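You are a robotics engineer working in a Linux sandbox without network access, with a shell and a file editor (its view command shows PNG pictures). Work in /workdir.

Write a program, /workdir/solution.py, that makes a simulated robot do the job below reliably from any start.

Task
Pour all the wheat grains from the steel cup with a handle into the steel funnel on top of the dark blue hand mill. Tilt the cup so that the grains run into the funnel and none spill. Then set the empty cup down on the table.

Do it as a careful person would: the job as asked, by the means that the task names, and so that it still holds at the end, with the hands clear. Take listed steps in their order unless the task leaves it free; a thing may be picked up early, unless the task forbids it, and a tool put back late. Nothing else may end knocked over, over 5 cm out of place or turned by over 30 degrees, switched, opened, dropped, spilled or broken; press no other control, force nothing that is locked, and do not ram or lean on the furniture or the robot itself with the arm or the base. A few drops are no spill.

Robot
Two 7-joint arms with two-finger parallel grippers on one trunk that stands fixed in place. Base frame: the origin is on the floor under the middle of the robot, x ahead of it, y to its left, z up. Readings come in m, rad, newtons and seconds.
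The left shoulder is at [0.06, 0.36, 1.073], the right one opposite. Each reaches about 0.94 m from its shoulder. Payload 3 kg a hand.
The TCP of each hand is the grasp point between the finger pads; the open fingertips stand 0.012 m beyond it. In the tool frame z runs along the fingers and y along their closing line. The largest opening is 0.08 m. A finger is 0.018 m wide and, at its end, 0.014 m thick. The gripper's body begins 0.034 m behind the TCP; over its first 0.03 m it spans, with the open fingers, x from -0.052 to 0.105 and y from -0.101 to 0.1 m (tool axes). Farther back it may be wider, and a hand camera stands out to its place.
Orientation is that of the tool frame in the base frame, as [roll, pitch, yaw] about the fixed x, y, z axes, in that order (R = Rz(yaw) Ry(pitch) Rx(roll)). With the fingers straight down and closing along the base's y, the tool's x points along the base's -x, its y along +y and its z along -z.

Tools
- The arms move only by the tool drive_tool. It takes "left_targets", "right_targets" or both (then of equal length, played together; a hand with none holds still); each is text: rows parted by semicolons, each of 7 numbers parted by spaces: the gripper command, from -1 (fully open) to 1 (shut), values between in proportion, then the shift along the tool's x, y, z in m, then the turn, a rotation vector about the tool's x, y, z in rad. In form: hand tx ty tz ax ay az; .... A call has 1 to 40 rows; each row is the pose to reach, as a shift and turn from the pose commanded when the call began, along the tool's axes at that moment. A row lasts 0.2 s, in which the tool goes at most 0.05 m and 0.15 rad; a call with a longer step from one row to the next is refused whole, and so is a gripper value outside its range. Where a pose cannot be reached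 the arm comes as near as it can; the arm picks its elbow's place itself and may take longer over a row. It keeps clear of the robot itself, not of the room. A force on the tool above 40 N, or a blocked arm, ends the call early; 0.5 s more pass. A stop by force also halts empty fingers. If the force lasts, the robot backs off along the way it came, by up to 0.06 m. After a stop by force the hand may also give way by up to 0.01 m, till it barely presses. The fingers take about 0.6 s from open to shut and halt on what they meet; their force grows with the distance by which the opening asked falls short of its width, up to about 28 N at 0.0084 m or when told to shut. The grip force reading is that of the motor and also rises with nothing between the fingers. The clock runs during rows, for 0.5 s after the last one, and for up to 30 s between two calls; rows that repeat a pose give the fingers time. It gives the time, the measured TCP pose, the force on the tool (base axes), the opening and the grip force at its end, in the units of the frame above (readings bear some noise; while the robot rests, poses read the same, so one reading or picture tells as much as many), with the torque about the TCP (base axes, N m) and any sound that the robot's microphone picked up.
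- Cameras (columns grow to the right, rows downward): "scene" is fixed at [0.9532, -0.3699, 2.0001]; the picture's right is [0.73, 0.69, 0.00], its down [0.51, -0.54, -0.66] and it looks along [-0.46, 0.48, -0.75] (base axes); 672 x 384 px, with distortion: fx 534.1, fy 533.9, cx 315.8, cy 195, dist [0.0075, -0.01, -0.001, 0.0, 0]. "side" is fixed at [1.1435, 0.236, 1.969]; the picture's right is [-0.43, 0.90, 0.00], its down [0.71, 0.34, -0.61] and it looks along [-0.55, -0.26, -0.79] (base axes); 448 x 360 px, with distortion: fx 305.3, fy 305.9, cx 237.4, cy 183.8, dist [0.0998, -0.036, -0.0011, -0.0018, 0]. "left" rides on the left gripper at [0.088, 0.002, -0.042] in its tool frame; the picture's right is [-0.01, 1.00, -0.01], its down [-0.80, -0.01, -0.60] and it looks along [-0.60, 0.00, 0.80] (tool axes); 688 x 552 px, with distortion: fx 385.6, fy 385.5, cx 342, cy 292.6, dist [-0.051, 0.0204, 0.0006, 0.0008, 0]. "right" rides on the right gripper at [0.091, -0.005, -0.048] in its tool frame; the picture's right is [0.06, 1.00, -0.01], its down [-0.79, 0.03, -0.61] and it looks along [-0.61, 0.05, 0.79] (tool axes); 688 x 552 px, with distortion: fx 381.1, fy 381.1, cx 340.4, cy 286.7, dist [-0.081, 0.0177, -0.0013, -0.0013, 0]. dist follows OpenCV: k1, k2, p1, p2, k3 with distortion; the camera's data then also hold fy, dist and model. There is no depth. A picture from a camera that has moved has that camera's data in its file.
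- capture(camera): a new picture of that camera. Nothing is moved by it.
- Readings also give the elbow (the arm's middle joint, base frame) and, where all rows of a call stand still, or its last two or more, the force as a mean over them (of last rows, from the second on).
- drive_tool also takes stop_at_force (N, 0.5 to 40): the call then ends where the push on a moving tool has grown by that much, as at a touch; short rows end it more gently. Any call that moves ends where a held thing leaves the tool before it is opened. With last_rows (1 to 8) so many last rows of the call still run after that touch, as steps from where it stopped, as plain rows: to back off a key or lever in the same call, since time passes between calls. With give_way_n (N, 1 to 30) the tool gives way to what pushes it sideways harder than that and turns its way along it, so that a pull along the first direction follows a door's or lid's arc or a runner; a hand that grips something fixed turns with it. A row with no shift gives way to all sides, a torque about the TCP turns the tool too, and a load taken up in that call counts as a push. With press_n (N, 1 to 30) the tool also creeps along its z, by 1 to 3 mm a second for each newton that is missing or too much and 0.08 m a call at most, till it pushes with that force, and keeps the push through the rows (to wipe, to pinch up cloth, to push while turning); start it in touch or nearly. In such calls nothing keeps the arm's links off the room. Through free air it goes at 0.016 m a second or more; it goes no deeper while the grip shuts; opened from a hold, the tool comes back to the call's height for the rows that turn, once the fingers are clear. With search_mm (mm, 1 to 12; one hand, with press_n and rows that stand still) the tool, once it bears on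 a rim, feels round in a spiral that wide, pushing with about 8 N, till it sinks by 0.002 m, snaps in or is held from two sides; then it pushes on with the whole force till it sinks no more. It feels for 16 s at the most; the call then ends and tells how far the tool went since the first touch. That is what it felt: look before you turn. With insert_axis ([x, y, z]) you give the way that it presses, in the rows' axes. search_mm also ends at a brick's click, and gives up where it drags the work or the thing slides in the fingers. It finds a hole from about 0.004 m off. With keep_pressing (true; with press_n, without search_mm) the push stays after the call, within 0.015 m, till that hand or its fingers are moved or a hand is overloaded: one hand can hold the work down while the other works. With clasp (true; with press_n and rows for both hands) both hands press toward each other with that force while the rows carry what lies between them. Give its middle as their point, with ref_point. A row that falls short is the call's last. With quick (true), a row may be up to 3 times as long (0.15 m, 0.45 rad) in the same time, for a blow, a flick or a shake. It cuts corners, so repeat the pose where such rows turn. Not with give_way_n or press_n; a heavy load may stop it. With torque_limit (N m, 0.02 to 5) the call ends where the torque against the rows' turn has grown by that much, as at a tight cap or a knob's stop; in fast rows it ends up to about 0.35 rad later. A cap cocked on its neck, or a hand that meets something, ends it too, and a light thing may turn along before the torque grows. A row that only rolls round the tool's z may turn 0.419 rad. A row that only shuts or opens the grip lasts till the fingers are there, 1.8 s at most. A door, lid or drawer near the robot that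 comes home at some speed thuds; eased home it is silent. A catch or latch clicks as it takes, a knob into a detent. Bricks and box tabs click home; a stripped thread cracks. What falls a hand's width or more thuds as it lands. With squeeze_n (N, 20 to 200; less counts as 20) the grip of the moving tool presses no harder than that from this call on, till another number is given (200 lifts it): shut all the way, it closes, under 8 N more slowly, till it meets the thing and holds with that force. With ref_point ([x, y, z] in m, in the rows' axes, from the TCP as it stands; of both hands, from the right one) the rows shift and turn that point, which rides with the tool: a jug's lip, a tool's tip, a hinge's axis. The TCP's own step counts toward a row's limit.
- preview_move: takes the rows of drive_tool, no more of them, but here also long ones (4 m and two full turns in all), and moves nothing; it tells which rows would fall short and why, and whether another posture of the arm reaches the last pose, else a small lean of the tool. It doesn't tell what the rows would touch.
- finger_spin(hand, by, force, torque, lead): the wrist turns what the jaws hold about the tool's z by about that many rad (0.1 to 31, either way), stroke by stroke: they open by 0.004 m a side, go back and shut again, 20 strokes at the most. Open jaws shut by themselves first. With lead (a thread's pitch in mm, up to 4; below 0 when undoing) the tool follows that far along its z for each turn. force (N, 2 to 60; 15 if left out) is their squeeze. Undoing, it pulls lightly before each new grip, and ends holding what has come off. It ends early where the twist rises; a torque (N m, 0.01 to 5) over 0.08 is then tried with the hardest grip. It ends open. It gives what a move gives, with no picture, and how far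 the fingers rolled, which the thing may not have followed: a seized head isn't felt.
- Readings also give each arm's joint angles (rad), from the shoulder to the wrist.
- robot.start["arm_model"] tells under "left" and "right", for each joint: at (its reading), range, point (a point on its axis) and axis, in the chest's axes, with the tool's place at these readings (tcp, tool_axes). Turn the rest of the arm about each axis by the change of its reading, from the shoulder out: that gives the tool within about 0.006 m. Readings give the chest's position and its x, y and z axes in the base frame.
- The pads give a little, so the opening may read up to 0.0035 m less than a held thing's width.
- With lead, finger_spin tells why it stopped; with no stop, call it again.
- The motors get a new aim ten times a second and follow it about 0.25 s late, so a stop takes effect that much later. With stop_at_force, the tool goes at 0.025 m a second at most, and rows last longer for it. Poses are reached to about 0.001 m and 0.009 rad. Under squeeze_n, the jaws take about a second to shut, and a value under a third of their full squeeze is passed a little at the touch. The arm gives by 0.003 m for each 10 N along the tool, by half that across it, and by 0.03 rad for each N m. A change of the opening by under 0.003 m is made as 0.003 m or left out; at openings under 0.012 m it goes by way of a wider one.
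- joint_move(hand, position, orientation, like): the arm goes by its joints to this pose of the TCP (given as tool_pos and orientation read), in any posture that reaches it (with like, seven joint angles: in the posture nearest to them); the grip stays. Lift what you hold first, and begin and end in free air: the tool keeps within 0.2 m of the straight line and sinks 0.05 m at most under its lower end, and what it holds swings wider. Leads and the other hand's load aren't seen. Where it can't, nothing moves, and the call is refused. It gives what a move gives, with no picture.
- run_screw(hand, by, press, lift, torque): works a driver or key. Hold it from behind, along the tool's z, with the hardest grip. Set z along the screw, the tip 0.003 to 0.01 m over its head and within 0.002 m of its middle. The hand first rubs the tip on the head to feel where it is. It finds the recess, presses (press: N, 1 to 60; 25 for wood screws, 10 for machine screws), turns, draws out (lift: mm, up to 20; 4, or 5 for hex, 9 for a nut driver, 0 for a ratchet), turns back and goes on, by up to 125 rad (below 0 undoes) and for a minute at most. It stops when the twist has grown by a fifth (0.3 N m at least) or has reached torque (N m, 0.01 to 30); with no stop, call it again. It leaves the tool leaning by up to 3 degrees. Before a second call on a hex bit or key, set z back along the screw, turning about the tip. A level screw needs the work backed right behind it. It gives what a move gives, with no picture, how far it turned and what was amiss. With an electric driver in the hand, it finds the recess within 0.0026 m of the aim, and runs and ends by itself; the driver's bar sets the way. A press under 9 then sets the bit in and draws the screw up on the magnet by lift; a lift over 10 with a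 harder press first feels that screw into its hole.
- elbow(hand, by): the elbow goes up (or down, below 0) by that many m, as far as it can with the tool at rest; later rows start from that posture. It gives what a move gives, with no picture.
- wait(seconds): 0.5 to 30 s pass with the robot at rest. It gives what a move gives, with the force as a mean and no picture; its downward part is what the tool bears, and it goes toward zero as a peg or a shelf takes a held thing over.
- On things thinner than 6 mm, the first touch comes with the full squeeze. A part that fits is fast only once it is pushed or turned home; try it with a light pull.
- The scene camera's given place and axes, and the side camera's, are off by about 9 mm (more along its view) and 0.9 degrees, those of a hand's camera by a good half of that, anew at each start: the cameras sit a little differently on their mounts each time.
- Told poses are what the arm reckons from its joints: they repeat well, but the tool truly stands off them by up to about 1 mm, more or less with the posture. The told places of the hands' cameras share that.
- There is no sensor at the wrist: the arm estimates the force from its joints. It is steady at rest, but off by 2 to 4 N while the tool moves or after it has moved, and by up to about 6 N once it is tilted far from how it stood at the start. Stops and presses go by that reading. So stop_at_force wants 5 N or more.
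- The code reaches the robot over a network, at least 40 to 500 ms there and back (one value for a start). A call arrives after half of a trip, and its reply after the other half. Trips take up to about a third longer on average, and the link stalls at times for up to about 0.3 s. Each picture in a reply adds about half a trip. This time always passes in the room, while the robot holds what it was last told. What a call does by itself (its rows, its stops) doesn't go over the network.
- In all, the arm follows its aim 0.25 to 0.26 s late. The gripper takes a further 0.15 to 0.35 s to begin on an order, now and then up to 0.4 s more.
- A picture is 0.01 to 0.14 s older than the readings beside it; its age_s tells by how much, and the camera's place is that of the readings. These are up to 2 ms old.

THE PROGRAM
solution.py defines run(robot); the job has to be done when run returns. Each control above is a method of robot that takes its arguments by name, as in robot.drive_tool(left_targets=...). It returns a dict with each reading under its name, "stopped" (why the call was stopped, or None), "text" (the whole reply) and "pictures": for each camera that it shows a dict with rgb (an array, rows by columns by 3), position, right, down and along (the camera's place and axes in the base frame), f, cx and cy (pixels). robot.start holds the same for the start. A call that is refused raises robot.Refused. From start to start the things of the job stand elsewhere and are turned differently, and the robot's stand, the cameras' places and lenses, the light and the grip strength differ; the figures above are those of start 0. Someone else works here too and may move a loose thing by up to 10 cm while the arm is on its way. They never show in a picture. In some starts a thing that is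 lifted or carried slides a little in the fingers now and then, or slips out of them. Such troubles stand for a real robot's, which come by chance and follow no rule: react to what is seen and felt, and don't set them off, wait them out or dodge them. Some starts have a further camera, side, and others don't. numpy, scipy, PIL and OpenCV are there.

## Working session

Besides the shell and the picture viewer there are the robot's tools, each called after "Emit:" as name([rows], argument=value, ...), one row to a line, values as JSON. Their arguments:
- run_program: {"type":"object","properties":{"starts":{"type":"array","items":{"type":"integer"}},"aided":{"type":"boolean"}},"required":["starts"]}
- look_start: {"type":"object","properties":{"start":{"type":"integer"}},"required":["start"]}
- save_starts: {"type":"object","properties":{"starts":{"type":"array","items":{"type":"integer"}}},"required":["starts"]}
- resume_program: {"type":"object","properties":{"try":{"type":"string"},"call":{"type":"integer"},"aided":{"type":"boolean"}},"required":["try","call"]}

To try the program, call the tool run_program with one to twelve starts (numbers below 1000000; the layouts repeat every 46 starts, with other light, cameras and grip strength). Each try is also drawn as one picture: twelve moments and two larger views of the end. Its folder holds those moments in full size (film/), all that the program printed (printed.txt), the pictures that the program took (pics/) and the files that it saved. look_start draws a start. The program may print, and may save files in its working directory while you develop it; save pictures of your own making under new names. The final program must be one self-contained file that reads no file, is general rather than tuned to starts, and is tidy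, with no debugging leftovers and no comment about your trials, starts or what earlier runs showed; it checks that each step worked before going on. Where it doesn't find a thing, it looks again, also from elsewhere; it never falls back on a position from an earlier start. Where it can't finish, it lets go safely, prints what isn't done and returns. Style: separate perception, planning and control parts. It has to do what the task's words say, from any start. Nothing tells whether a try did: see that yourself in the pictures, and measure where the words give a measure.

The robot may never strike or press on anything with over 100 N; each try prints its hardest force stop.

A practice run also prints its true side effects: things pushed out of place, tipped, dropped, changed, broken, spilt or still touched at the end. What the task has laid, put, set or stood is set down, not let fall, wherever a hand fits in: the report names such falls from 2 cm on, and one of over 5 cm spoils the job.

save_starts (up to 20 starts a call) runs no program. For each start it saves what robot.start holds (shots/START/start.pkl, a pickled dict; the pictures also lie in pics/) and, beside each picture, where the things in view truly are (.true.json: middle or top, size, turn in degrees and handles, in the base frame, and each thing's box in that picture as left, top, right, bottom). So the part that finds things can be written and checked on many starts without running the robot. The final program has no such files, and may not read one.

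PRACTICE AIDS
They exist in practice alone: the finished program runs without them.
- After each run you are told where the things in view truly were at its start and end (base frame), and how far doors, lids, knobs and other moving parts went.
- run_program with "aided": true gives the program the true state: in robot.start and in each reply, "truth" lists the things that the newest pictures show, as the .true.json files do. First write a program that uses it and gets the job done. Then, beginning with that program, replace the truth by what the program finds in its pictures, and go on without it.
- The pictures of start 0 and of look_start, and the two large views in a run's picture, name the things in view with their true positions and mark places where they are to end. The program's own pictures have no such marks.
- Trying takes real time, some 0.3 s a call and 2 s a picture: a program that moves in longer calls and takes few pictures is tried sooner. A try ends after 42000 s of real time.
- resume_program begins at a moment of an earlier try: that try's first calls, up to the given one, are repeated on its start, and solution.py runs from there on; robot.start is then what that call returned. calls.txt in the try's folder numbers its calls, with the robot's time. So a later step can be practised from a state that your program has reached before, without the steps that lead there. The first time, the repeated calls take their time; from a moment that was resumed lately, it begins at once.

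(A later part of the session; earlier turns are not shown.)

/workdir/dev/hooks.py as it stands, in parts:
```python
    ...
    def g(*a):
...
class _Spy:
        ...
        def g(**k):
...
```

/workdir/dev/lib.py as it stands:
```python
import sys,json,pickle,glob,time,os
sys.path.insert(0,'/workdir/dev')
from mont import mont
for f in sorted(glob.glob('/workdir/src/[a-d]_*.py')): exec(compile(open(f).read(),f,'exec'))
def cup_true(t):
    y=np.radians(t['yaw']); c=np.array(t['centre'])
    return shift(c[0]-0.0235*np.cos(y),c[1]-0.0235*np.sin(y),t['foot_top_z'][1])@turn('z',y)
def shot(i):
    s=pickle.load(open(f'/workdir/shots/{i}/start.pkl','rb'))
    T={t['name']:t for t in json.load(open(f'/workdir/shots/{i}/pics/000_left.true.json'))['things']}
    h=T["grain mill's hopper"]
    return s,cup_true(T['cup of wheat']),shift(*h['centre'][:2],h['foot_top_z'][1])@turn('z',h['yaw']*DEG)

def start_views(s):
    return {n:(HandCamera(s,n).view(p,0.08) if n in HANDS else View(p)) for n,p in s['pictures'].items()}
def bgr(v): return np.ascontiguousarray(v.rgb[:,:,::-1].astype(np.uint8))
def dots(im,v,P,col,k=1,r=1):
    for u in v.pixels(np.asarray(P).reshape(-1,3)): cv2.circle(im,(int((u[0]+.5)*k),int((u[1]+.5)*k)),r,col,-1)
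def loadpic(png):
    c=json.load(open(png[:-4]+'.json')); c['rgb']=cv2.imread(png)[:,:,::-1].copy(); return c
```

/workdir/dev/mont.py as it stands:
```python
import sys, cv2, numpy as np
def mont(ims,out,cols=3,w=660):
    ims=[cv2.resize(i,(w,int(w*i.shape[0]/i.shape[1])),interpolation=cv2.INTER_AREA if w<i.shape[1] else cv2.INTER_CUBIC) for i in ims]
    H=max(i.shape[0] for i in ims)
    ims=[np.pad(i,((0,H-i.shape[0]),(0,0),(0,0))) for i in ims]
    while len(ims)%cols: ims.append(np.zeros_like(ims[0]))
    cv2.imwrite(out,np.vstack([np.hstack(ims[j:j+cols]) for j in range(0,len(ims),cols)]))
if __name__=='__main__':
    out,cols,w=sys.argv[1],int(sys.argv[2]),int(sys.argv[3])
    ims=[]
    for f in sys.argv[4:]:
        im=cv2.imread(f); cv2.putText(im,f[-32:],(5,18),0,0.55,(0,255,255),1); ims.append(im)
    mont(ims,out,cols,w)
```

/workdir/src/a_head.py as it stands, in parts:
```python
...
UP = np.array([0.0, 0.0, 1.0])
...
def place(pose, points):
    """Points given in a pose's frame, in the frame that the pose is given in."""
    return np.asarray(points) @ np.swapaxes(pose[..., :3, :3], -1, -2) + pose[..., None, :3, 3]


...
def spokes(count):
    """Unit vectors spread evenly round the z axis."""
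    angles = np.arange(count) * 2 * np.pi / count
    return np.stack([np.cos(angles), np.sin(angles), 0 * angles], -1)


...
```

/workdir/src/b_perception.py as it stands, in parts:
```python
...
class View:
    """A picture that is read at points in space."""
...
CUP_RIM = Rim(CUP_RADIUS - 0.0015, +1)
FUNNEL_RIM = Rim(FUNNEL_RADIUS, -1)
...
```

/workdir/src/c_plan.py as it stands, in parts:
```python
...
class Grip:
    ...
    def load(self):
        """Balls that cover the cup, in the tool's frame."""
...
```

```bash
cd /workdir; grep -v ' joint ' runs/009_start1/log.txt | cut -c1-230; grep -c joint runs/009_start1/log.txt; grep -o 'dq [0-9.]*' runs/009_start1/log.txt | sort | uniq -c
```

```text
  10.9 SEE 1 find NONE
  19.2 SEE 2 find NONE
  27.1 SEE 3 find [ 0.707 -0.185  1.217] funnel err [ 1.5 -1.7 -3.8]
  30.4 SEE 4 bare_table 
  30.4 SEE 5 locate_cups 
  34.8 SEE 6 find [0.802 0.378 0.93 ] cup err [ -1.7   3.9 -11.8]
  34.8 SEE 7 cup_pose yaw -145 true -145.0
  34.8 PLAN left ease 0.73 cost 0.36 side -1 pitch 50 ang 180 spot [ 0.456 -0.004  0.938]
  38.6 drive l [0.788 0.312 1.091] q [ 0.32  0.61 -0.15  1.23 -0.57  1.36 -1.4 ]  gap 0.0362 F [-1. -1. -1.] 
  46.6 drive l [0.773 0.508 1.066] q [-0.14  0.54 -0.29  1.43  0.91  1.25  1.5 ]  gap 0.0362 F [-1. -0. -1.] 
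  46.6 SEE 8 find [0.808 0.369 0.931] cup err [  4.5  -5.7 -11. ]
  49.0 drive l [0.812 0.44  0.975] q [-0.07  0.69 -0.22  1.42  0.97  1.07  1.48]  gap 0.0362 F [-2.  0. -1.] 
  49.0 SEE 9 find [0.804 0.372 0.936] cup err [ 1.  -2.9 -5.5]
  53.0 drive l [0.836 0.393 0.927] q [-0.03  0.8  -0.18  1.35  1.    0.98  1.49]  gap 0.0362 F [-1. -1. -2.] 
  54.8 drive l [0.836 0.393 0.928] q [-0.03  0.8  -0.18  1.35  1.    0.98  1.49]  gap 0.006 F [-1. -1.  0.] 
  54.8 SEE 10 cup_in_hand tilt 1.4 true 1 rot [ 0.3 -1.6 -0. ] pos [-37.7  -2.2 -10.9]
  57.0 drive l [0.836 0.394 1.006] q [-0.02  0.7  -0.2   1.33  0.94  1.06  1.59]  gap 0.0 F [-2. -0. -1.] {'stopped': 'stopped in row 8 (left hand): the held thing left the tool; the commanded pose is now the measured one', 'stopp
  58.1 drive l [0.836 0.394 1.038] q [-0.02  0.67 -0.21  1.31  0.91  1.11  1.64]  gap 0.0 F [-2.  0. -0.] 
  59.7 drive l [0.836 0.394 1.038] q [-0.02  0.67 -0.21  1.31  0.91  1.11  1.64]  gap 0.036 F [-2.  0. -0.] 
  61.5 drive l [0.823 0.416 1.068] q [-0.05  0.62 -0.22  1.32  0.89  1.16  1.64]  gap 0.036 F [-2. -0. -1.] 
  63.5 drive l [0.776 0.5   1.183] q [-0.17  0.5  -0.27  1.22  0.84  1.42  1.68]  gap 0.036 F [-3. -1. -2.] 
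  70.0 SEE 11 bare_table 
  70.0 SEE 12 locate_cups 
  74.7 SEE 13 find [0.845 0.454 0.931] cup err [ -2.5   4.8 -11.2]
  74.7 SEE 14 cup_pose yaw -127 true -128.0
  74.7 PLAN left ease 0.75 cost 0.33 side -1 pitch 50 ang 165 spot [0.456 0.    0.938]
  77.9 drive l [0.834 0.384 1.091] q [ 0.21  0.77 -0.17  0.98 -0.53  1.37 -1.56]  gap 0.036 F [-2.  0.  0.] 
  86.1 drive l [0.81  0.582 1.066] q [-0.31  0.78 -0.22  1.03  0.87  1.36  1.6 ]  gap 0.036 F [ 1. -1. -1.] 
  86.1 SEE 15 find [0.852 0.445 0.931] cup err [  4.1  -4.5 -11.4]
  88.5 drive l [0.852 0.516 0.975] q [-0.23  0.91 -0.17  1.04  0.9   1.19  1.59]  gap 0.036 F [-2. -0. -1.] 
  88.5 SEE 16 find [0.848 0.447 0.936] cup err [ 0.7 -2.  -5.9]
  92.4 drive l [0.878 0.471 0.927] q [-0.18  1.03 -0.14  0.95  0.9   1.11  1.62]  gap 0.036 F [-1. -1.  0.] 
  94.2 drive l [0.878 0.471 0.927] q [-0.18  1.03 -0.14  0.95  0.91  1.11  1.61]  gap 0.0038 F [-1. -1.  2.] 
  94.2 SEE 17 cup_in_hand tilt 0.1 true 1 rot [ 0.2 -0.3 -0. ] pos [-37.    6.4 -10.6]
  97.0 drive l [0.878 0.472 1.037] q [-0.19  0.93 -0.16  0.86  0.85  1.25  1.74]  gap 0.0038 F [-2. -0. -2.] 
  97.0 SEE 18 cup_in_hand tilt 1.8 true 2 rot [2.  0.8 0. ] pos [-36.6   7.5 -11.1]
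  97.0 SEE 19 cup_in_hand tilt 1.9 true 2 rot [0.2 0.  0. ] pos [-36.6   7.5 -11.3]
 104.3 drive l [ 0.468 -0.035  1.037] q [0.42 0.43 0.23 1.59 0.36 1.67 0.87]  gap 0.0034 F [-0. -2. -3.] 
 104.3 SEE 20 cup_in_hand tilt 3.2 true 2 rot [-0.6 -3.4  0. ] pos [-36.    8.3 -13. ]
 108.5 drive l [ 0.467 -0.035  0.955] q [0.41 0.53 0.23 1.66 0.39 1.54 0.8 ]  gap 0.0034 F [ 2. -0. -3.] 
 108.5 SEE 21 cup_in_hand tilt 0.6 true 5 rot [0.1 0.4 0. ] pos [-36.1   7.5 -13.4]
 112.0 drive l [ 0.468 -0.036  0.929] q [0.42 0.57 0.22 1.66 0.38 1.5  0.79]  gap 0.0034 F [ 0. -2. -2.] {'stopped': "stopped in row 13 (left hand): the force on the tool changed by as much as was asked; the commanded pose now lie
 113.8 drive l [ 0.468 -0.036  0.929] q [0.42 0.57 0.22 1.66 0.38 1.5  0.79]  gap 0.0365 F [ 0. -2. -2.] 
 115.3 drive l [ 0.495 -0.032  0.958] q [0.4  0.6  0.22 1.54 0.36 1.6  0.81]  gap 0.0365 F [-0. -2. -1.] 
 117.7 drive l [ 0.595 -0.019  1.068] q [0.39 1.06 0.25 0.46 0.3  2.21 0.98]  gap 0.0365 F [ 0. -2. -2.] 
 122.3 SEE 22 bare_table 
 122.3 SEE 23 locate_cups 
 126.2 SEE 24 find [ 0.453 -0.003  0.93 ] cup err [  0.6  -2.2 -12.3]
 126.2 SEE 25 cup_pose yaw 126 true 125.0
 126.2 PLAN right ease 0.71 cost 0.10 side -1 pitch 50 ang 240 spot None
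 129.8 drive r [0.445 0.053 1.095] q [ 0.67  0.35  0.37  1.57 -0.53  1.76 -0.66]  gap 0.0362 F [-0. -2.  1.] 
 132.6 drive r [0.492 0.124 1.065] q [ 0.9   0.83  0.16  0.85 -0.51  2.06 -0.76]  gap 0.0362 F [ 0. -1.  0.] 
 132.6 SEE 26 find [ 0.45  -0.007  0.931] cup err [ -2.6  -6.  -10.7]
 135.0 drive r [0.491 0.046 0.974] q [ 0.76  0.58  0.18  1.5  -0.49  1.67 -0.66]  gap 0.0362 F [ 0. -0.  1.] 
 135.0 SEE 27 find [ 0.45  -0.003  0.937] cup err [-2.1 -1.7 -5.1]
 138.9 drive r [0.489 0.001 0.928] q [ 0.71  0.52  0.17  1.71 -0.51  1.51 -0.64]  gap 0.0362 F [ 0. -2. -0.] 
 140.4 drive r [0.489 0.001 0.928] q [ 0.71  0.53  0.17  1.71 -0.51  1.51 -0.64]  gap 0.0036 F [ 0. -2. -0.] 
 140.4 SEE 28 cup_in_hand tilt 1.6 true 0 rot [-0.7 -1.7  0. ] pos [-16.8 -34.4 -10. ]
 143.3 drive r [0.489 0.001 1.038] q [ 0.71  0.4   0.18  1.62 -0.49  1.71 -0.73]  gap 0.0029 F [ 1. -1. -1.] 
 143.3 SEE 29 cup_in_hand tilt 11.7 true 7 rot [13.5  7.5  0.9] pos [-15.2 -24.6 -17.8]
 148.8 drive r [ 0.574 -0.275  1.304] q [ 0.63 -0.46 -0.3   2.13 -0.6   0.94 -2.77]  gap 0.0029 F [ 2. -1. -1.] 
 148.8 SEE 30 cup_in_hand NONE
 152.7 drive r [ 0.647 -0.231  1.327] q [ 0.56  0.07 -0.34  1.38 -0.03  1.49 -2.2 ]  gap 0.0026 F [-0. -1. -0.] 
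 152.7 SEE 31 cup_in_hand tilt 21.7 true 22 rot [-11.1   8.1  -0.8] pos [-19.3 -33.1   5.5]
 157.3 drive r [ 0.735 -0.193  1.336] q [ 0.52  0.09 -0.34  1.56  0.44  0.84 -1.61]  gap 0.0024 F [ 2. -1. -1.] 
 157.3 SEE 32 cup_in_hand tilt 61.2 true 61 rot [-3.1  2.2 -0.1] pos [-19.7 -33.8   9.7]
 163.2 drive r [ 0.732 -0.198  1.305] q [ 0.48  0.   -0.28  1.84  1.54  0.49 -2.48]  gap 0.0024 F [ 1. -2. -3.] 
 163.2 SEE 33 cup_in_hand tilt 93.3 true 94 rot [1.4 3.1 0. ] pos [-18.2 -32.    7.1]
 168.8 drive r [ 0.713 -0.224  1.331] q [ 0.42 -0.05 -0.34  1.99  2.28  0.94 -3.  ]  gap 0.0024 F [ 4. -3. -6.] 
 171.4 wait r [ 0.713 -0.224  1.33 ] q [ 0.42 -0.05 -0.34  1.99  2.27  0.94 -3.  ]  gap 0.0024 F [ 4. -4. -6.] 
 171.4 SEE 34 cup_in_hand tilt 124.7 true 125 rot [0.2 0.8 0. ] pos [-18.1 -31.5   5.7]
 180.2 drive r [ 0.584 -0.261  1.331] q [ 0.57 -0.24 -0.31  1.74 -0.14  1.34 -2.91]  gap 0.0024 F [ 1. -2.  0.] 
 181.2 drive r [ 0.573 -0.268  1.327] q [ 0.57 -0.32 -0.29  1.85 -0.21  1.26 -3.01]  gap 0.0024 F [ 2.  0. -1.] 
 181.2 SEE 35 cup_in_hand tilt 5.2 true 6 rot [0.4 5.1 0. ] pos [-21.8 -33.5  11.6]
 186.7 drive r [ 0.49  -0.001  1.058] q [ 0.64  0.19  0.12  1.83 -0.18  1.37 -0.84]  gap 0.0024 F [ 0. -0. -0.] 
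 186.7 SEE 36 cup_in_hand tilt 0.9 true 2 rot [-0.1 -1.1  0. ] pos [-20.2 -32.3  10.2]
 190.9 drive r [ 0.489 -0.001  0.977] q [ 0.64  0.27  0.12  1.93 -0.22  1.2  -0.8 ]  gap 0.0024 F [ 1. -1. -1.] 
 190.9 SEE 37 cup_in_hand tilt 3.0 true 2 rot [3.1 1.1 0. ] pos [-18.9 -31.7   4.9]
 194.7 drive r [0.488 0.001 0.949] q [ 0.63  0.32  0.12  1.93 -0.19  1.16 -0.8 ]  gap 0.0024 F [-0. -1. -0.] {'stopped': "stopped in row 15 (right hand): the force on the tool changed by as much as was asked; the commanded pose no
 196.2 drive r [ 0.488 -0.     0.949] q [ 0.63  0.32  0.12  1.94 -0.19  1.16 -0.8 ]  gap 0.0365 F [ 0. -1.  1.] 
 198.0 drive r [0.491 0.011 0.988] q [ 0.63  0.3   0.13  1.86 -0.18  1.25 -0.81]  gap 0.0365 F [ 1. -2.  2.] 
 200.0 drive r [0.505 0.052 1.131] q [ 0.66  0.34  0.16  1.42 -0.18  1.65 -0.83]  gap 0.0365 F [-1. -2.  0.] 
 202.6 SEE 38 bare_table 
 202.6 SEE 39 locate_cups 
 205.8 SEE 40 find [ 0.45  -0.009  0.93 ] cup err [  0.4  -2.6 -12. ]
 205.8 SEE 41 cup_pose yaw 131 true 130.0
 205.8 SEE 42 holds_grain False
39
      6 dq 0.00
     11 dq 0.01
      7 dq 0.02
      6 dq 0.03
      2 dq 0.04
      3 dq 0.05
      1 dq 0.07
      1 dq 0.09
      1 dq 0.10
      1 dq 0.11
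```

View /workdir/runs/009_start1/film.png

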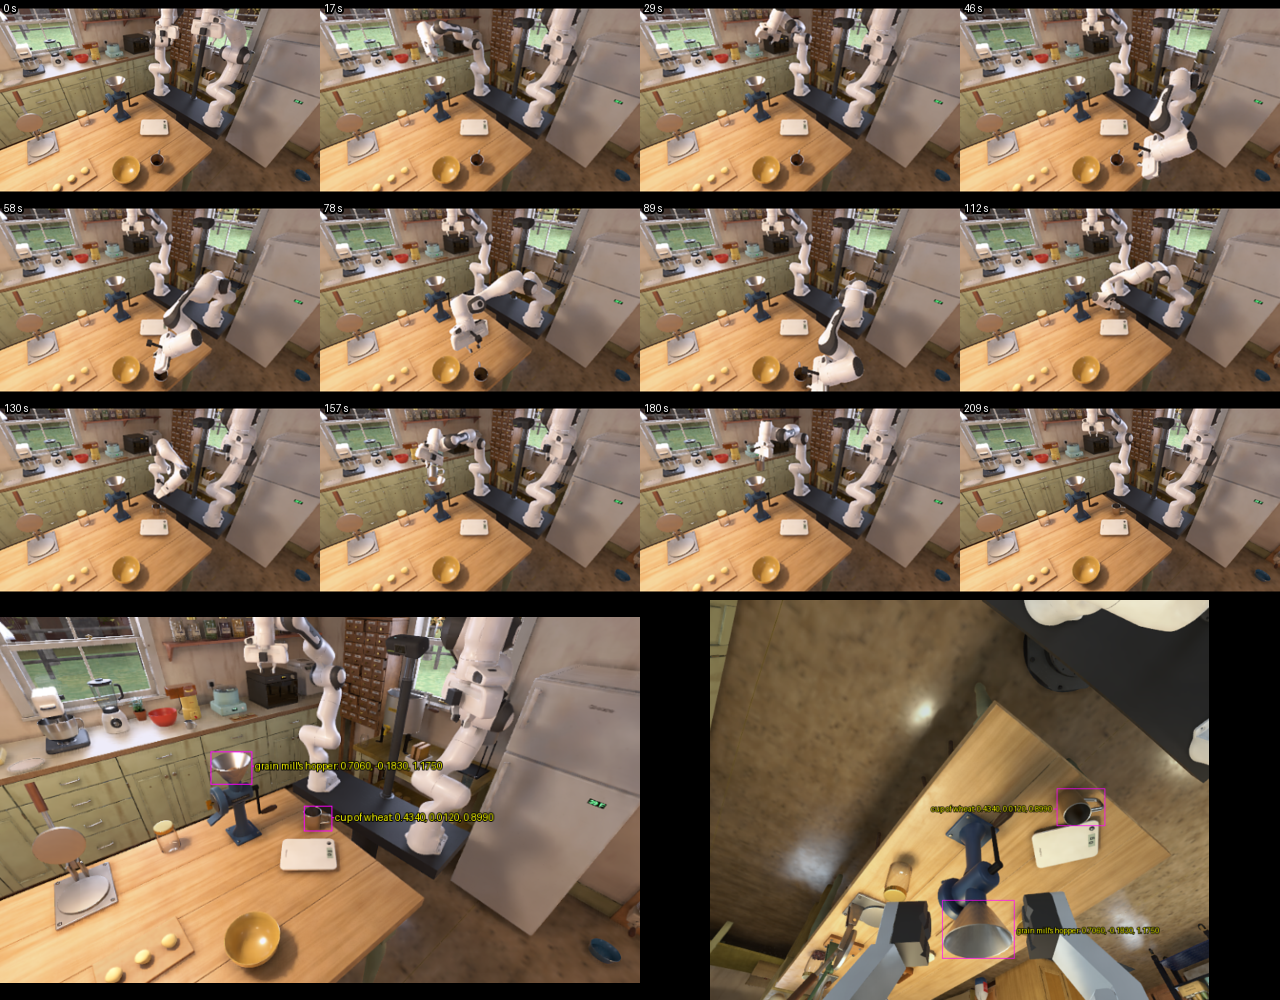

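```bash
cd /workdir && cat >> dev/lib.py <<'E'
def unpack(a):
    if isinstance(a,tuple) and isinstance(a[0],str) and a[0]=='view':
        v=View.__new__(View); v.__dict__.update(a[1]); v.rgb=cv2.imdecode(v.rgb,1).astype(np.float32); v.hidden=cv2.imdecode(v.hidden,0); return v
    if isinstance(a,str): return {'CUP':CUP_RIM,'FUNNEL':FUNNEL_RIM}[a]
    if isinstance(a,list): return [unpack(x) for x in a]
    return a
def rec(f):
    n,a,r,t=pickle.load(open(f,'rb')); g=lambda k:next((x for x in t or [] if k in x['name']),None)
    return [unpack(x) for x in a],r,g('wheat'),g('hopper')
E
cat > dev/show.py <<'E'
from lib import *
ims=[]
for spec in sys.argv[3:]:
    run,ns=spec.split(':')
    for n in ns.split(','):
        f=glob.glob(f'/workdir/runs/{run}/rec/{int(n):03d}_*')[0]; a,r,c,h=rec(f)
        v=next(x for x in a if isinstance(x,View)); im=((bgr(v)/255)**0.7*255).astype(np.uint8)
        if r is not None and 'find' in f: dots(im,v,r+spokes(24)*a[0].radius,(0,255,0),r=2)
        if r is not None and 'in_hand' in f:
            dots(im,v,place(a[1]@r,spokes(48)*CUP_RIM.radius),(0,255,0),r=2); dots(im,v,place(a[1]@r,spokes(24)*0.031-0.08*UP),(0,255,255),r=2)
        cv2.drawContours(im,cv2.findContours(v.hidden,cv2.RETR_LIST,cv2.CHAIN_APPROX_NONE)[0],-1,(255,0,255),1)
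        cv2.putText(im,f'{run} {n}',(5,28),0,0.9,(0,255,255),2); ims.append(im)
mont(ims,'/workdir/viz/m.png',int(sys.argv[1]),int(sys.argv[2]))
E
python3 dev/show.py 4 480 009_start1:10,17,18,28,29,30,31,33,34,1,3,40; cat runs/007_start*/res.txt | grep LOST; cat runs/006_start*/res.txt | grep LOST
```

```text
(0.055, -0.015, 70) LOST h 0.062 tilt 0 final 0 moved 0.009 None
(0.055, -0.015, 70) LOST h 0.087 tilt 7 final 0 moved 0.006 None
(0.055, -0.015, 70) LOST h 0.080 tilt 27 final 0 moved 0.007 None
(0.055, -0.015, 70) LOST h 0.084 tilt 14 final 0 moved 0.018 None
(0.055, -0.015, 70) LOST h 0.080 tilt 85 final 85 moved 0.091 None
(0.059, -0.013, 50) LOST h 0.120 tilt 27 final 0 moved 0.016 None
(0.059, -0.013, 50) LOST h 0.091 tilt 36 final 37 moved 0.047 None
(0.059, -0.013, 50) LOST h 0.072 tilt 11 final 0 moved 0.010 None
(0.055, -0.015, 70) LOST h 0.074 tilt 38 final 0 moved 0.009 None
(0.059, -0.013, 50) LOST h 0.077 tilt 3 final 0 moved 0.007 None
(0.059, -0.013, 50) LOST h 0.099 tilt 39 final 0 moved 0.012 None
(0.059, -0.013, 50) LOST h 0.061 tilt 0 final 0 moved 0.004 None
(0.055, -0.015, 70) LOST h 0.063 tilt 0 final 0 moved 0.004 None
(0.059, -0.013, 50) LOST h 0.062 tilt 0 final 0 moved 0.004 None
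(0.059, -0.013, 50) LOST h 0.110 tilt 28 final 0 moved 0.023 None
(0.059, -0.013, 50) LOST h 0.061 tilt 0 final 0 moved 0.009 None
```

View /workdir/viz/m.png

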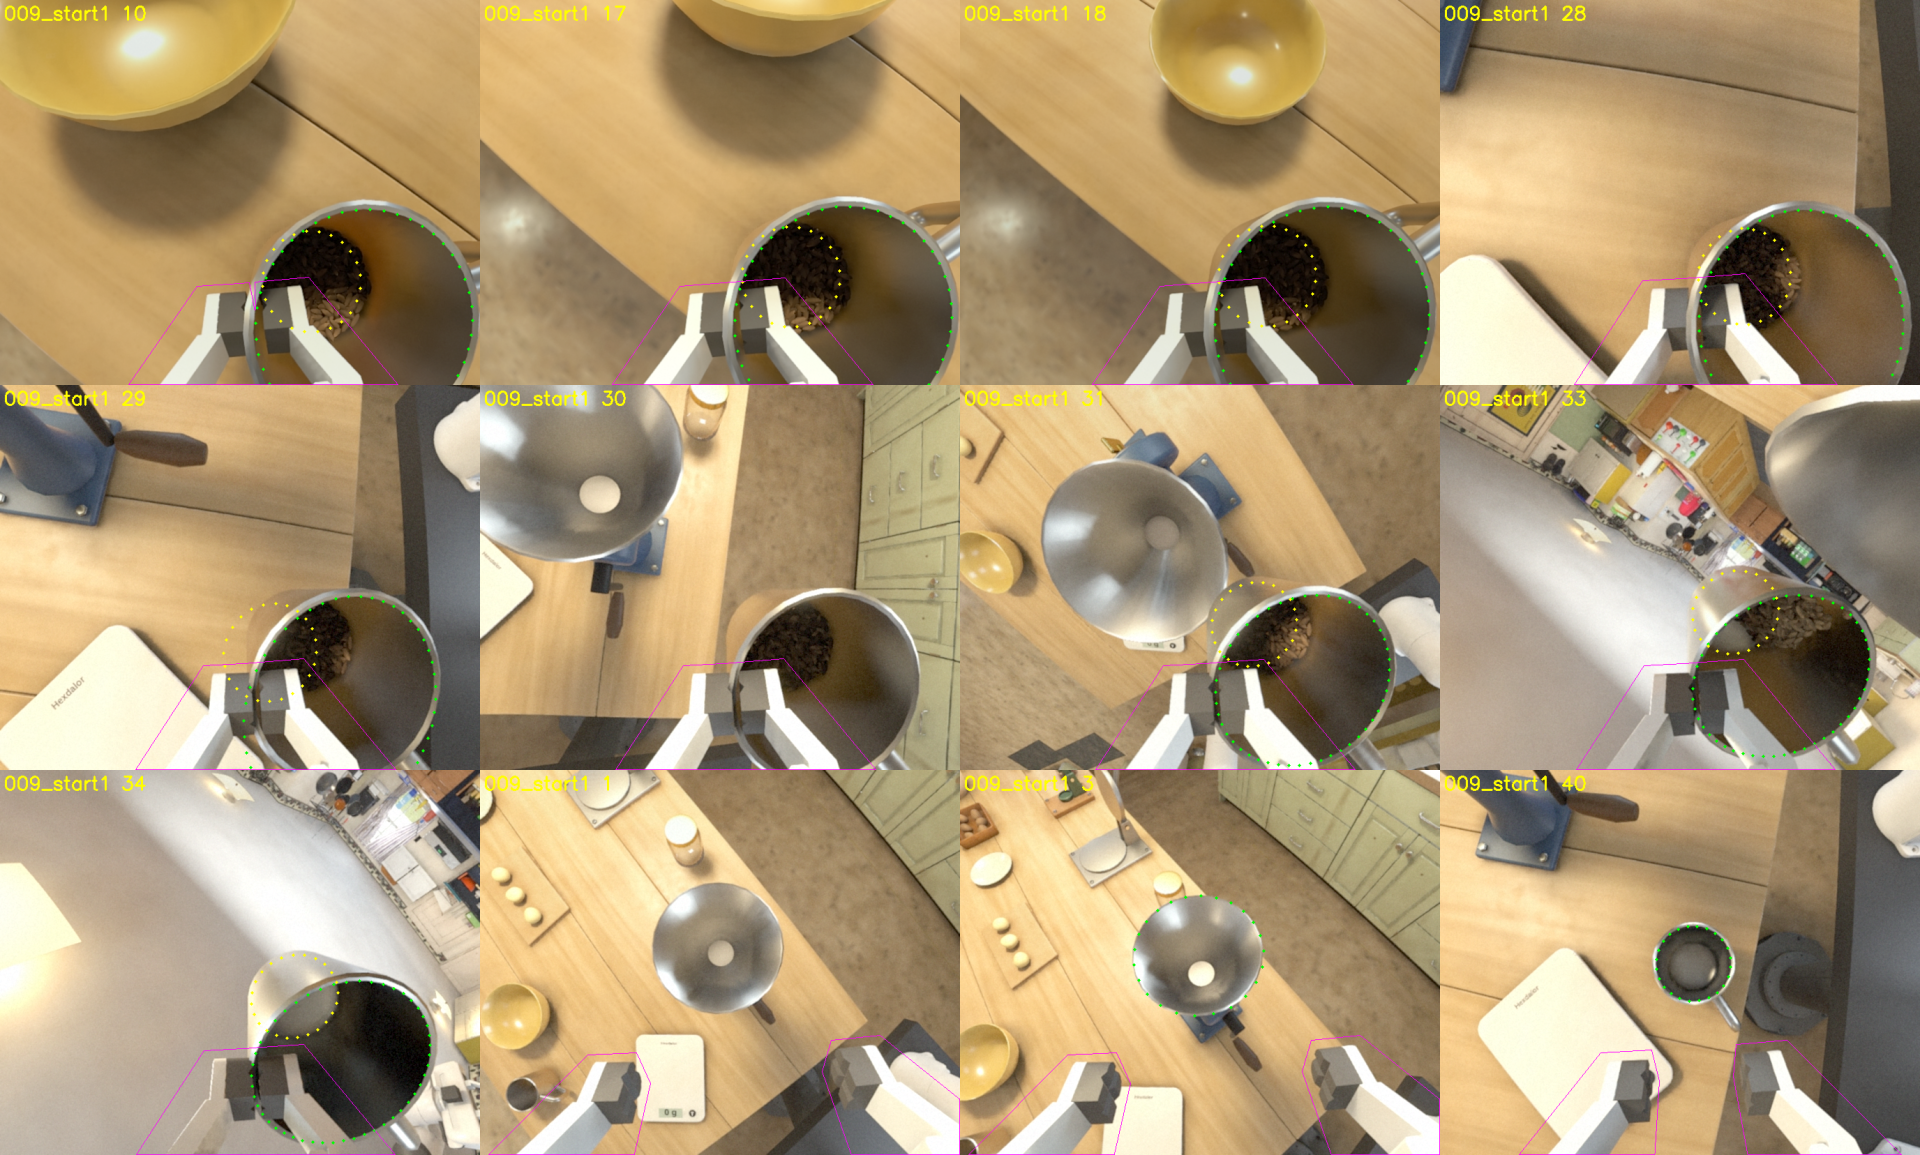

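```bash
cd /workdir && grep -E 'SEE|PLAN' runs/009_start2/log.txt | cut -c1-150; grep -o 'gap 0.00[0-9]*' runs/009_start2/log.txt | uniq -c; grep '0.038' runs/007_start1/res.txt | cut -c20-; grep -A3 -B3 'gap 0.006 ' runs/009_start1/log.txt | head -0; sed -n '30,36p' runs/009_start1/calls.txt | cut -c1-200
```

```text
  11.0 SEE 1 find [ 0.675 -0.15   1.216] funnel err [ 4.5 -1.8 -2.1]
  14.9 SEE 2 bare_table 
  14.9 SEE 3 locate_cups 
  17.7 SEE 4 find [0.619 0.182 0.93 ] cup err [  1.9   1.9 -10.5]
  17.7 SEE 5 cup_pose yaw -87 true -86.0
  17.7 PLAN right ease 0.75 cost 0.09 side -1 pitch 50 ang 195 spot None
  30.6 SEE 6 find [0.624 0.18  0.932] cup err [ 7.1  0.  -8.3]
  33.0 SEE 7 find [0.62  0.18  0.936] cup err [ 2.6 -0.6 -4. ]
  38.3 SEE 8 cup_in_hand tilt 0.9 true 0 rot [-0.8 -0.8  0. ] pos [-35.2 -13.4  -9.1]
  41.1 SEE 9 cup_in_hand tilt 0.3 true 0 rot [0.3 0.7 0. ] pos [-35.3 -13.2  -9.7]
  46.8 SEE 10 cup_in_hand tilt 0.4 true 1 rot [ 0.2 -0.4 -0. ] pos [-35.2 -13.   -9.1]
  50.6 SEE 11 cup_in_hand tilt 35.3 true 35 rot [-0.1 -0.2  0. ] pos [-35.2 -13.   -9.1]
  54.5 SEE 12 cup_in_hand tilt 65.0 true 65 rot [0.3 0.3 0. ] pos [-35.3 -12.4 -10.1]
  59.7 SEE 13 cup_in_hand tilt 92.7 true 93 rot [0.2 3.1 0. ] pos [-35.2 -12.1 -10.8]
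  67.8 SEE 14 cup_in_hand tilt 124.6 true 125 rot [-1.  -0.4  0. ] pos [-34.9 -12.6  -9.1]
  77.7 SEE 15 cup_in_hand tilt 2.4 true 2 rot [1.9 2.2 0. ] pos [-35.1 -11.7  -9.1]
  83.3 SEE 16 cup_in_hand tilt 2.8 true 1 rot [-1.4  2.6 -0. ] pos [-33.  -12.   -9.4]
  87.5 SEE 17 cup_in_hand tilt 0.2 true 2 rot [-0.   0.2 -0. ] pos [-32.8 -12.2  -9.7]
 101.8 SEE 18 bare_table 
 101.8 SEE 19 locate_cups 
 105.2 SEE 20 find [0.619 0.181 0.93 ] cup err [  2.4   2.3 -10.5]
 105.2 SEE 21 cup_pose yaw -89 true -89.0
 105.2 SEE 22 holds_grain False
      5 gap 0.0059
      3 gap 0.0053
      2 gap 0.0042
      3 gap 0.0032
 held h 0.120 tilt 10 final 0 moved 0.025 None
 held h 0.120 tilt 11 final 0 moved 0.005 None
 held h 0.120 tilt 12 final 0 moved 0.001 None
 held h 0.119 tilt 7 final 0 moved 0.013 None
 held h 0.120 tilt 10 final 0 moved 0.007 None
 held h 0.119 tilt 11 final 0 moved 0.001 None
 held h 0.120 tilt 9 final 0 moved 0.004 None
 held h 0.120 tilt 10 final 0 moved 0.005 None
 held h 0.120 tilt 7 final 0 moved 0.014 None
 held h 0.120 tilt 7 final 0 moved 0.008 None
 held h 0.120 tilt 15 final 0 moved 0.016 None
 held h 0.120 tilt 7 final 0 moved 0.015 None
 held h 0.119 tilt 6 final 0 moved 0.008 None
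 held h 0.120 tilt 7 final 0 moved 0.001 None
 held h 0.120 tilt 6 final 0 moved 0.001 None
30 46.6 s drive_tool
31 46.7 s capture
32 49.0 s drive_tool
33 49.1 s capture
34 53.0 s drive_tool
35 54.8 s drive_tool
36 54.9 s capture
```

```bash
cd /workdir && wc -l src/*.py dev/*.py && cat src/a_head.py && cat dev/build.sh
```

```text
  119 src/a_head.py
  244 src/b_perception.py
  367 src/c_plan.py
  282 src/d_control.py
   17 dev/base.py
   20 dev/cam.py
   22 dev/drv.py
   21 dev/fing.py
   25 dev/fing2.py
   27 dev/geo.py
   54 dev/hooks.py
   72 dev/kin.py
   29 dev/lib.py
   19 dev/lip.py
   13 dev/mont.py
   22 dev/overview.py
   15 dev/reach.py
   13 dev/show.py
   10 dev/t_coarse.py
   12 dev/t_model.py
   11 dev/t_plan.py
   13 dev/t_rect.py
   16 dev/t_swing.py
   16 dev/t_swing2.py
 1459 total
"""Pour the wheat from the steel cup into the funnel of the hand mill and set the cup down.

The cup is wider than the jaws open, so it is pinched by its wall, on the side away from
the lip that the grains run over. Where no arm reaches both cup and funnel, one hand first
stands the cup on a bare spot from which it can be poured.

Poses are 4 x 4 matrices in the base frame. The frames of cup and funnel lie in the middle
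of their rims, with z along the axis and out of the mouth.
"""
from dataclasses import dataclass, replace
from itertools import chain, islice, product

import cv2
import numpy as np
from numpy.linalg import inv, norm
from scipy import ndimage
from scipy.optimize import least_squares
from scipy.spatial.transform import Rotation

DEG = np.pi / 180
UP = np.array([0.0, 0.0, 1.0])
HANDS = ("left", "right")

# Shapes of the things, in metres.
CUP_RADIUS = 0.0395
CUP_FOOT_RADIUS = 0.033
CUP_HEIGHT = 0.085
CUP_TAPER = 5 * DEG
HANDLE_LINE = np.array([[0.045, -0.010], [0.060, -0.011], [0.075, -0.012], [0.081, -0.024],
                        [0.081, -0.038], [0.080, -0.053], [0.060, -0.060]])  # radius, height
HANDLE_ROD = 0.006
FUNNEL_RADIUS = 0.075
FUNNEL_NECK = np.array([0.022, -0.092])  # radius, height
MILL_HEIGHT = 0.364
WORKTOP = 0.86  # usual height of a work table: where the search for the mill begins
MILL_PARTS = {  # capsules (end, end, radius) in the funnel's frame, x away from the crank
    "column": ((0.0, 0, -0.10), (0.0, 0, -0.34), 0.032),
    "barrel": ((-0.04, 0, -0.154), (0.06, 0, -0.154), 0.04),
    "burr": ((0.07, 0, -0.154), (0.08, 0, -0.154), 0.056),
    "chute": ((0.08, 0, -0.205), (0.11, 0, -0.225), 0.025),
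    "crank": ((-0.083, 0, -0.154), (-0.083, 0, -0.288), 0.018),
    "crank grip": ((-0.10, 0, -0.288), (-0.165, 0, -0.288), 0.018),
}


class Trouble(Exception):
    """A step did not work out."""


# --------------------------------------------------------------------------------------
# Geometry
# --------------------------------------------------------------------------------------

def frame(axes, origin=(0, 0, 0)):
    pose = np.eye(4)
    pose[:3, :3], pose[:3, 3] = axes, origin
    return pose


def shift(x, y, z):
    return frame(np.eye(3), (x, y, z))


def turn(axis, angle):
    return frame(Rotation.from_euler(axis, angle).as_matrix())


def place(pose, points):
    """Points given in a pose's frame, in the frame that the pose is given in."""
    return np.asarray(points) @ np.swapaxes(pose[..., :3, :3], -1, -2) + pose[..., None, :3, 3]


def unit(vectors):
    return vectors / norm(vectors, axis=-1, keepdims=True)


def wrap(angle):
    return (angle + np.pi) % (2 * np.pi) - np.pi


def bearing(vector):
    return np.arctan2(vector[1], vector[0])


def tilt_of(pose):
    return np.arccos(np.clip(pose[2, 2], -1, 1))


def upright(pose):
    return shift(*pose[:3, 3]) @ turn("z", bearing(pose[:3, 0]))


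def spokes(count):
    """Unit vectors spread evenly round the z axis."""
    angles = np.arange(count) * 2 * np.pi / count
    return np.stack([np.cos(angles), np.sin(angles), 0 * angles], -1)


def lattice(xs, ys, zs):
    return np.stack(np.meshgrid(xs, ys, zs, indexing="ij"), -1)


def cube(reach, count):
    steps = np.linspace(-reach, reach, count)
    return lattice(steps, steps, steps).reshape(-1, 3)


def apart(a, b):
    """Distance and angle between two poses."""
    return norm(a[:3, 3] - b[:3, 3]), Rotation.from_matrix(a[:3, :3].T @ b[:3, :3]).magnitude()


def between(a, b, count):
    """So many poses on the straight way from a to b, without a."""
    spin = Rotation.from_matrix(a[:3, :3].T @ b[:3, :3]).as_rotvec()
    return [frame(a[:3, :3] @ Rotation.from_rotvec(spin * s).as_matrix(),
                  a[:3, 3] + s * (b[:3, 3] - a[:3, 3])) for s in np.arange(1, count + 1) / count]


#!/bin/bash
cd /workdir; cat src/[a-d]_*.py > solution.py; [ "$1" = final ] || cat dev/hooks.py >> solution.py; python3 -m py_compile solution.py && wc -l solution.py
```

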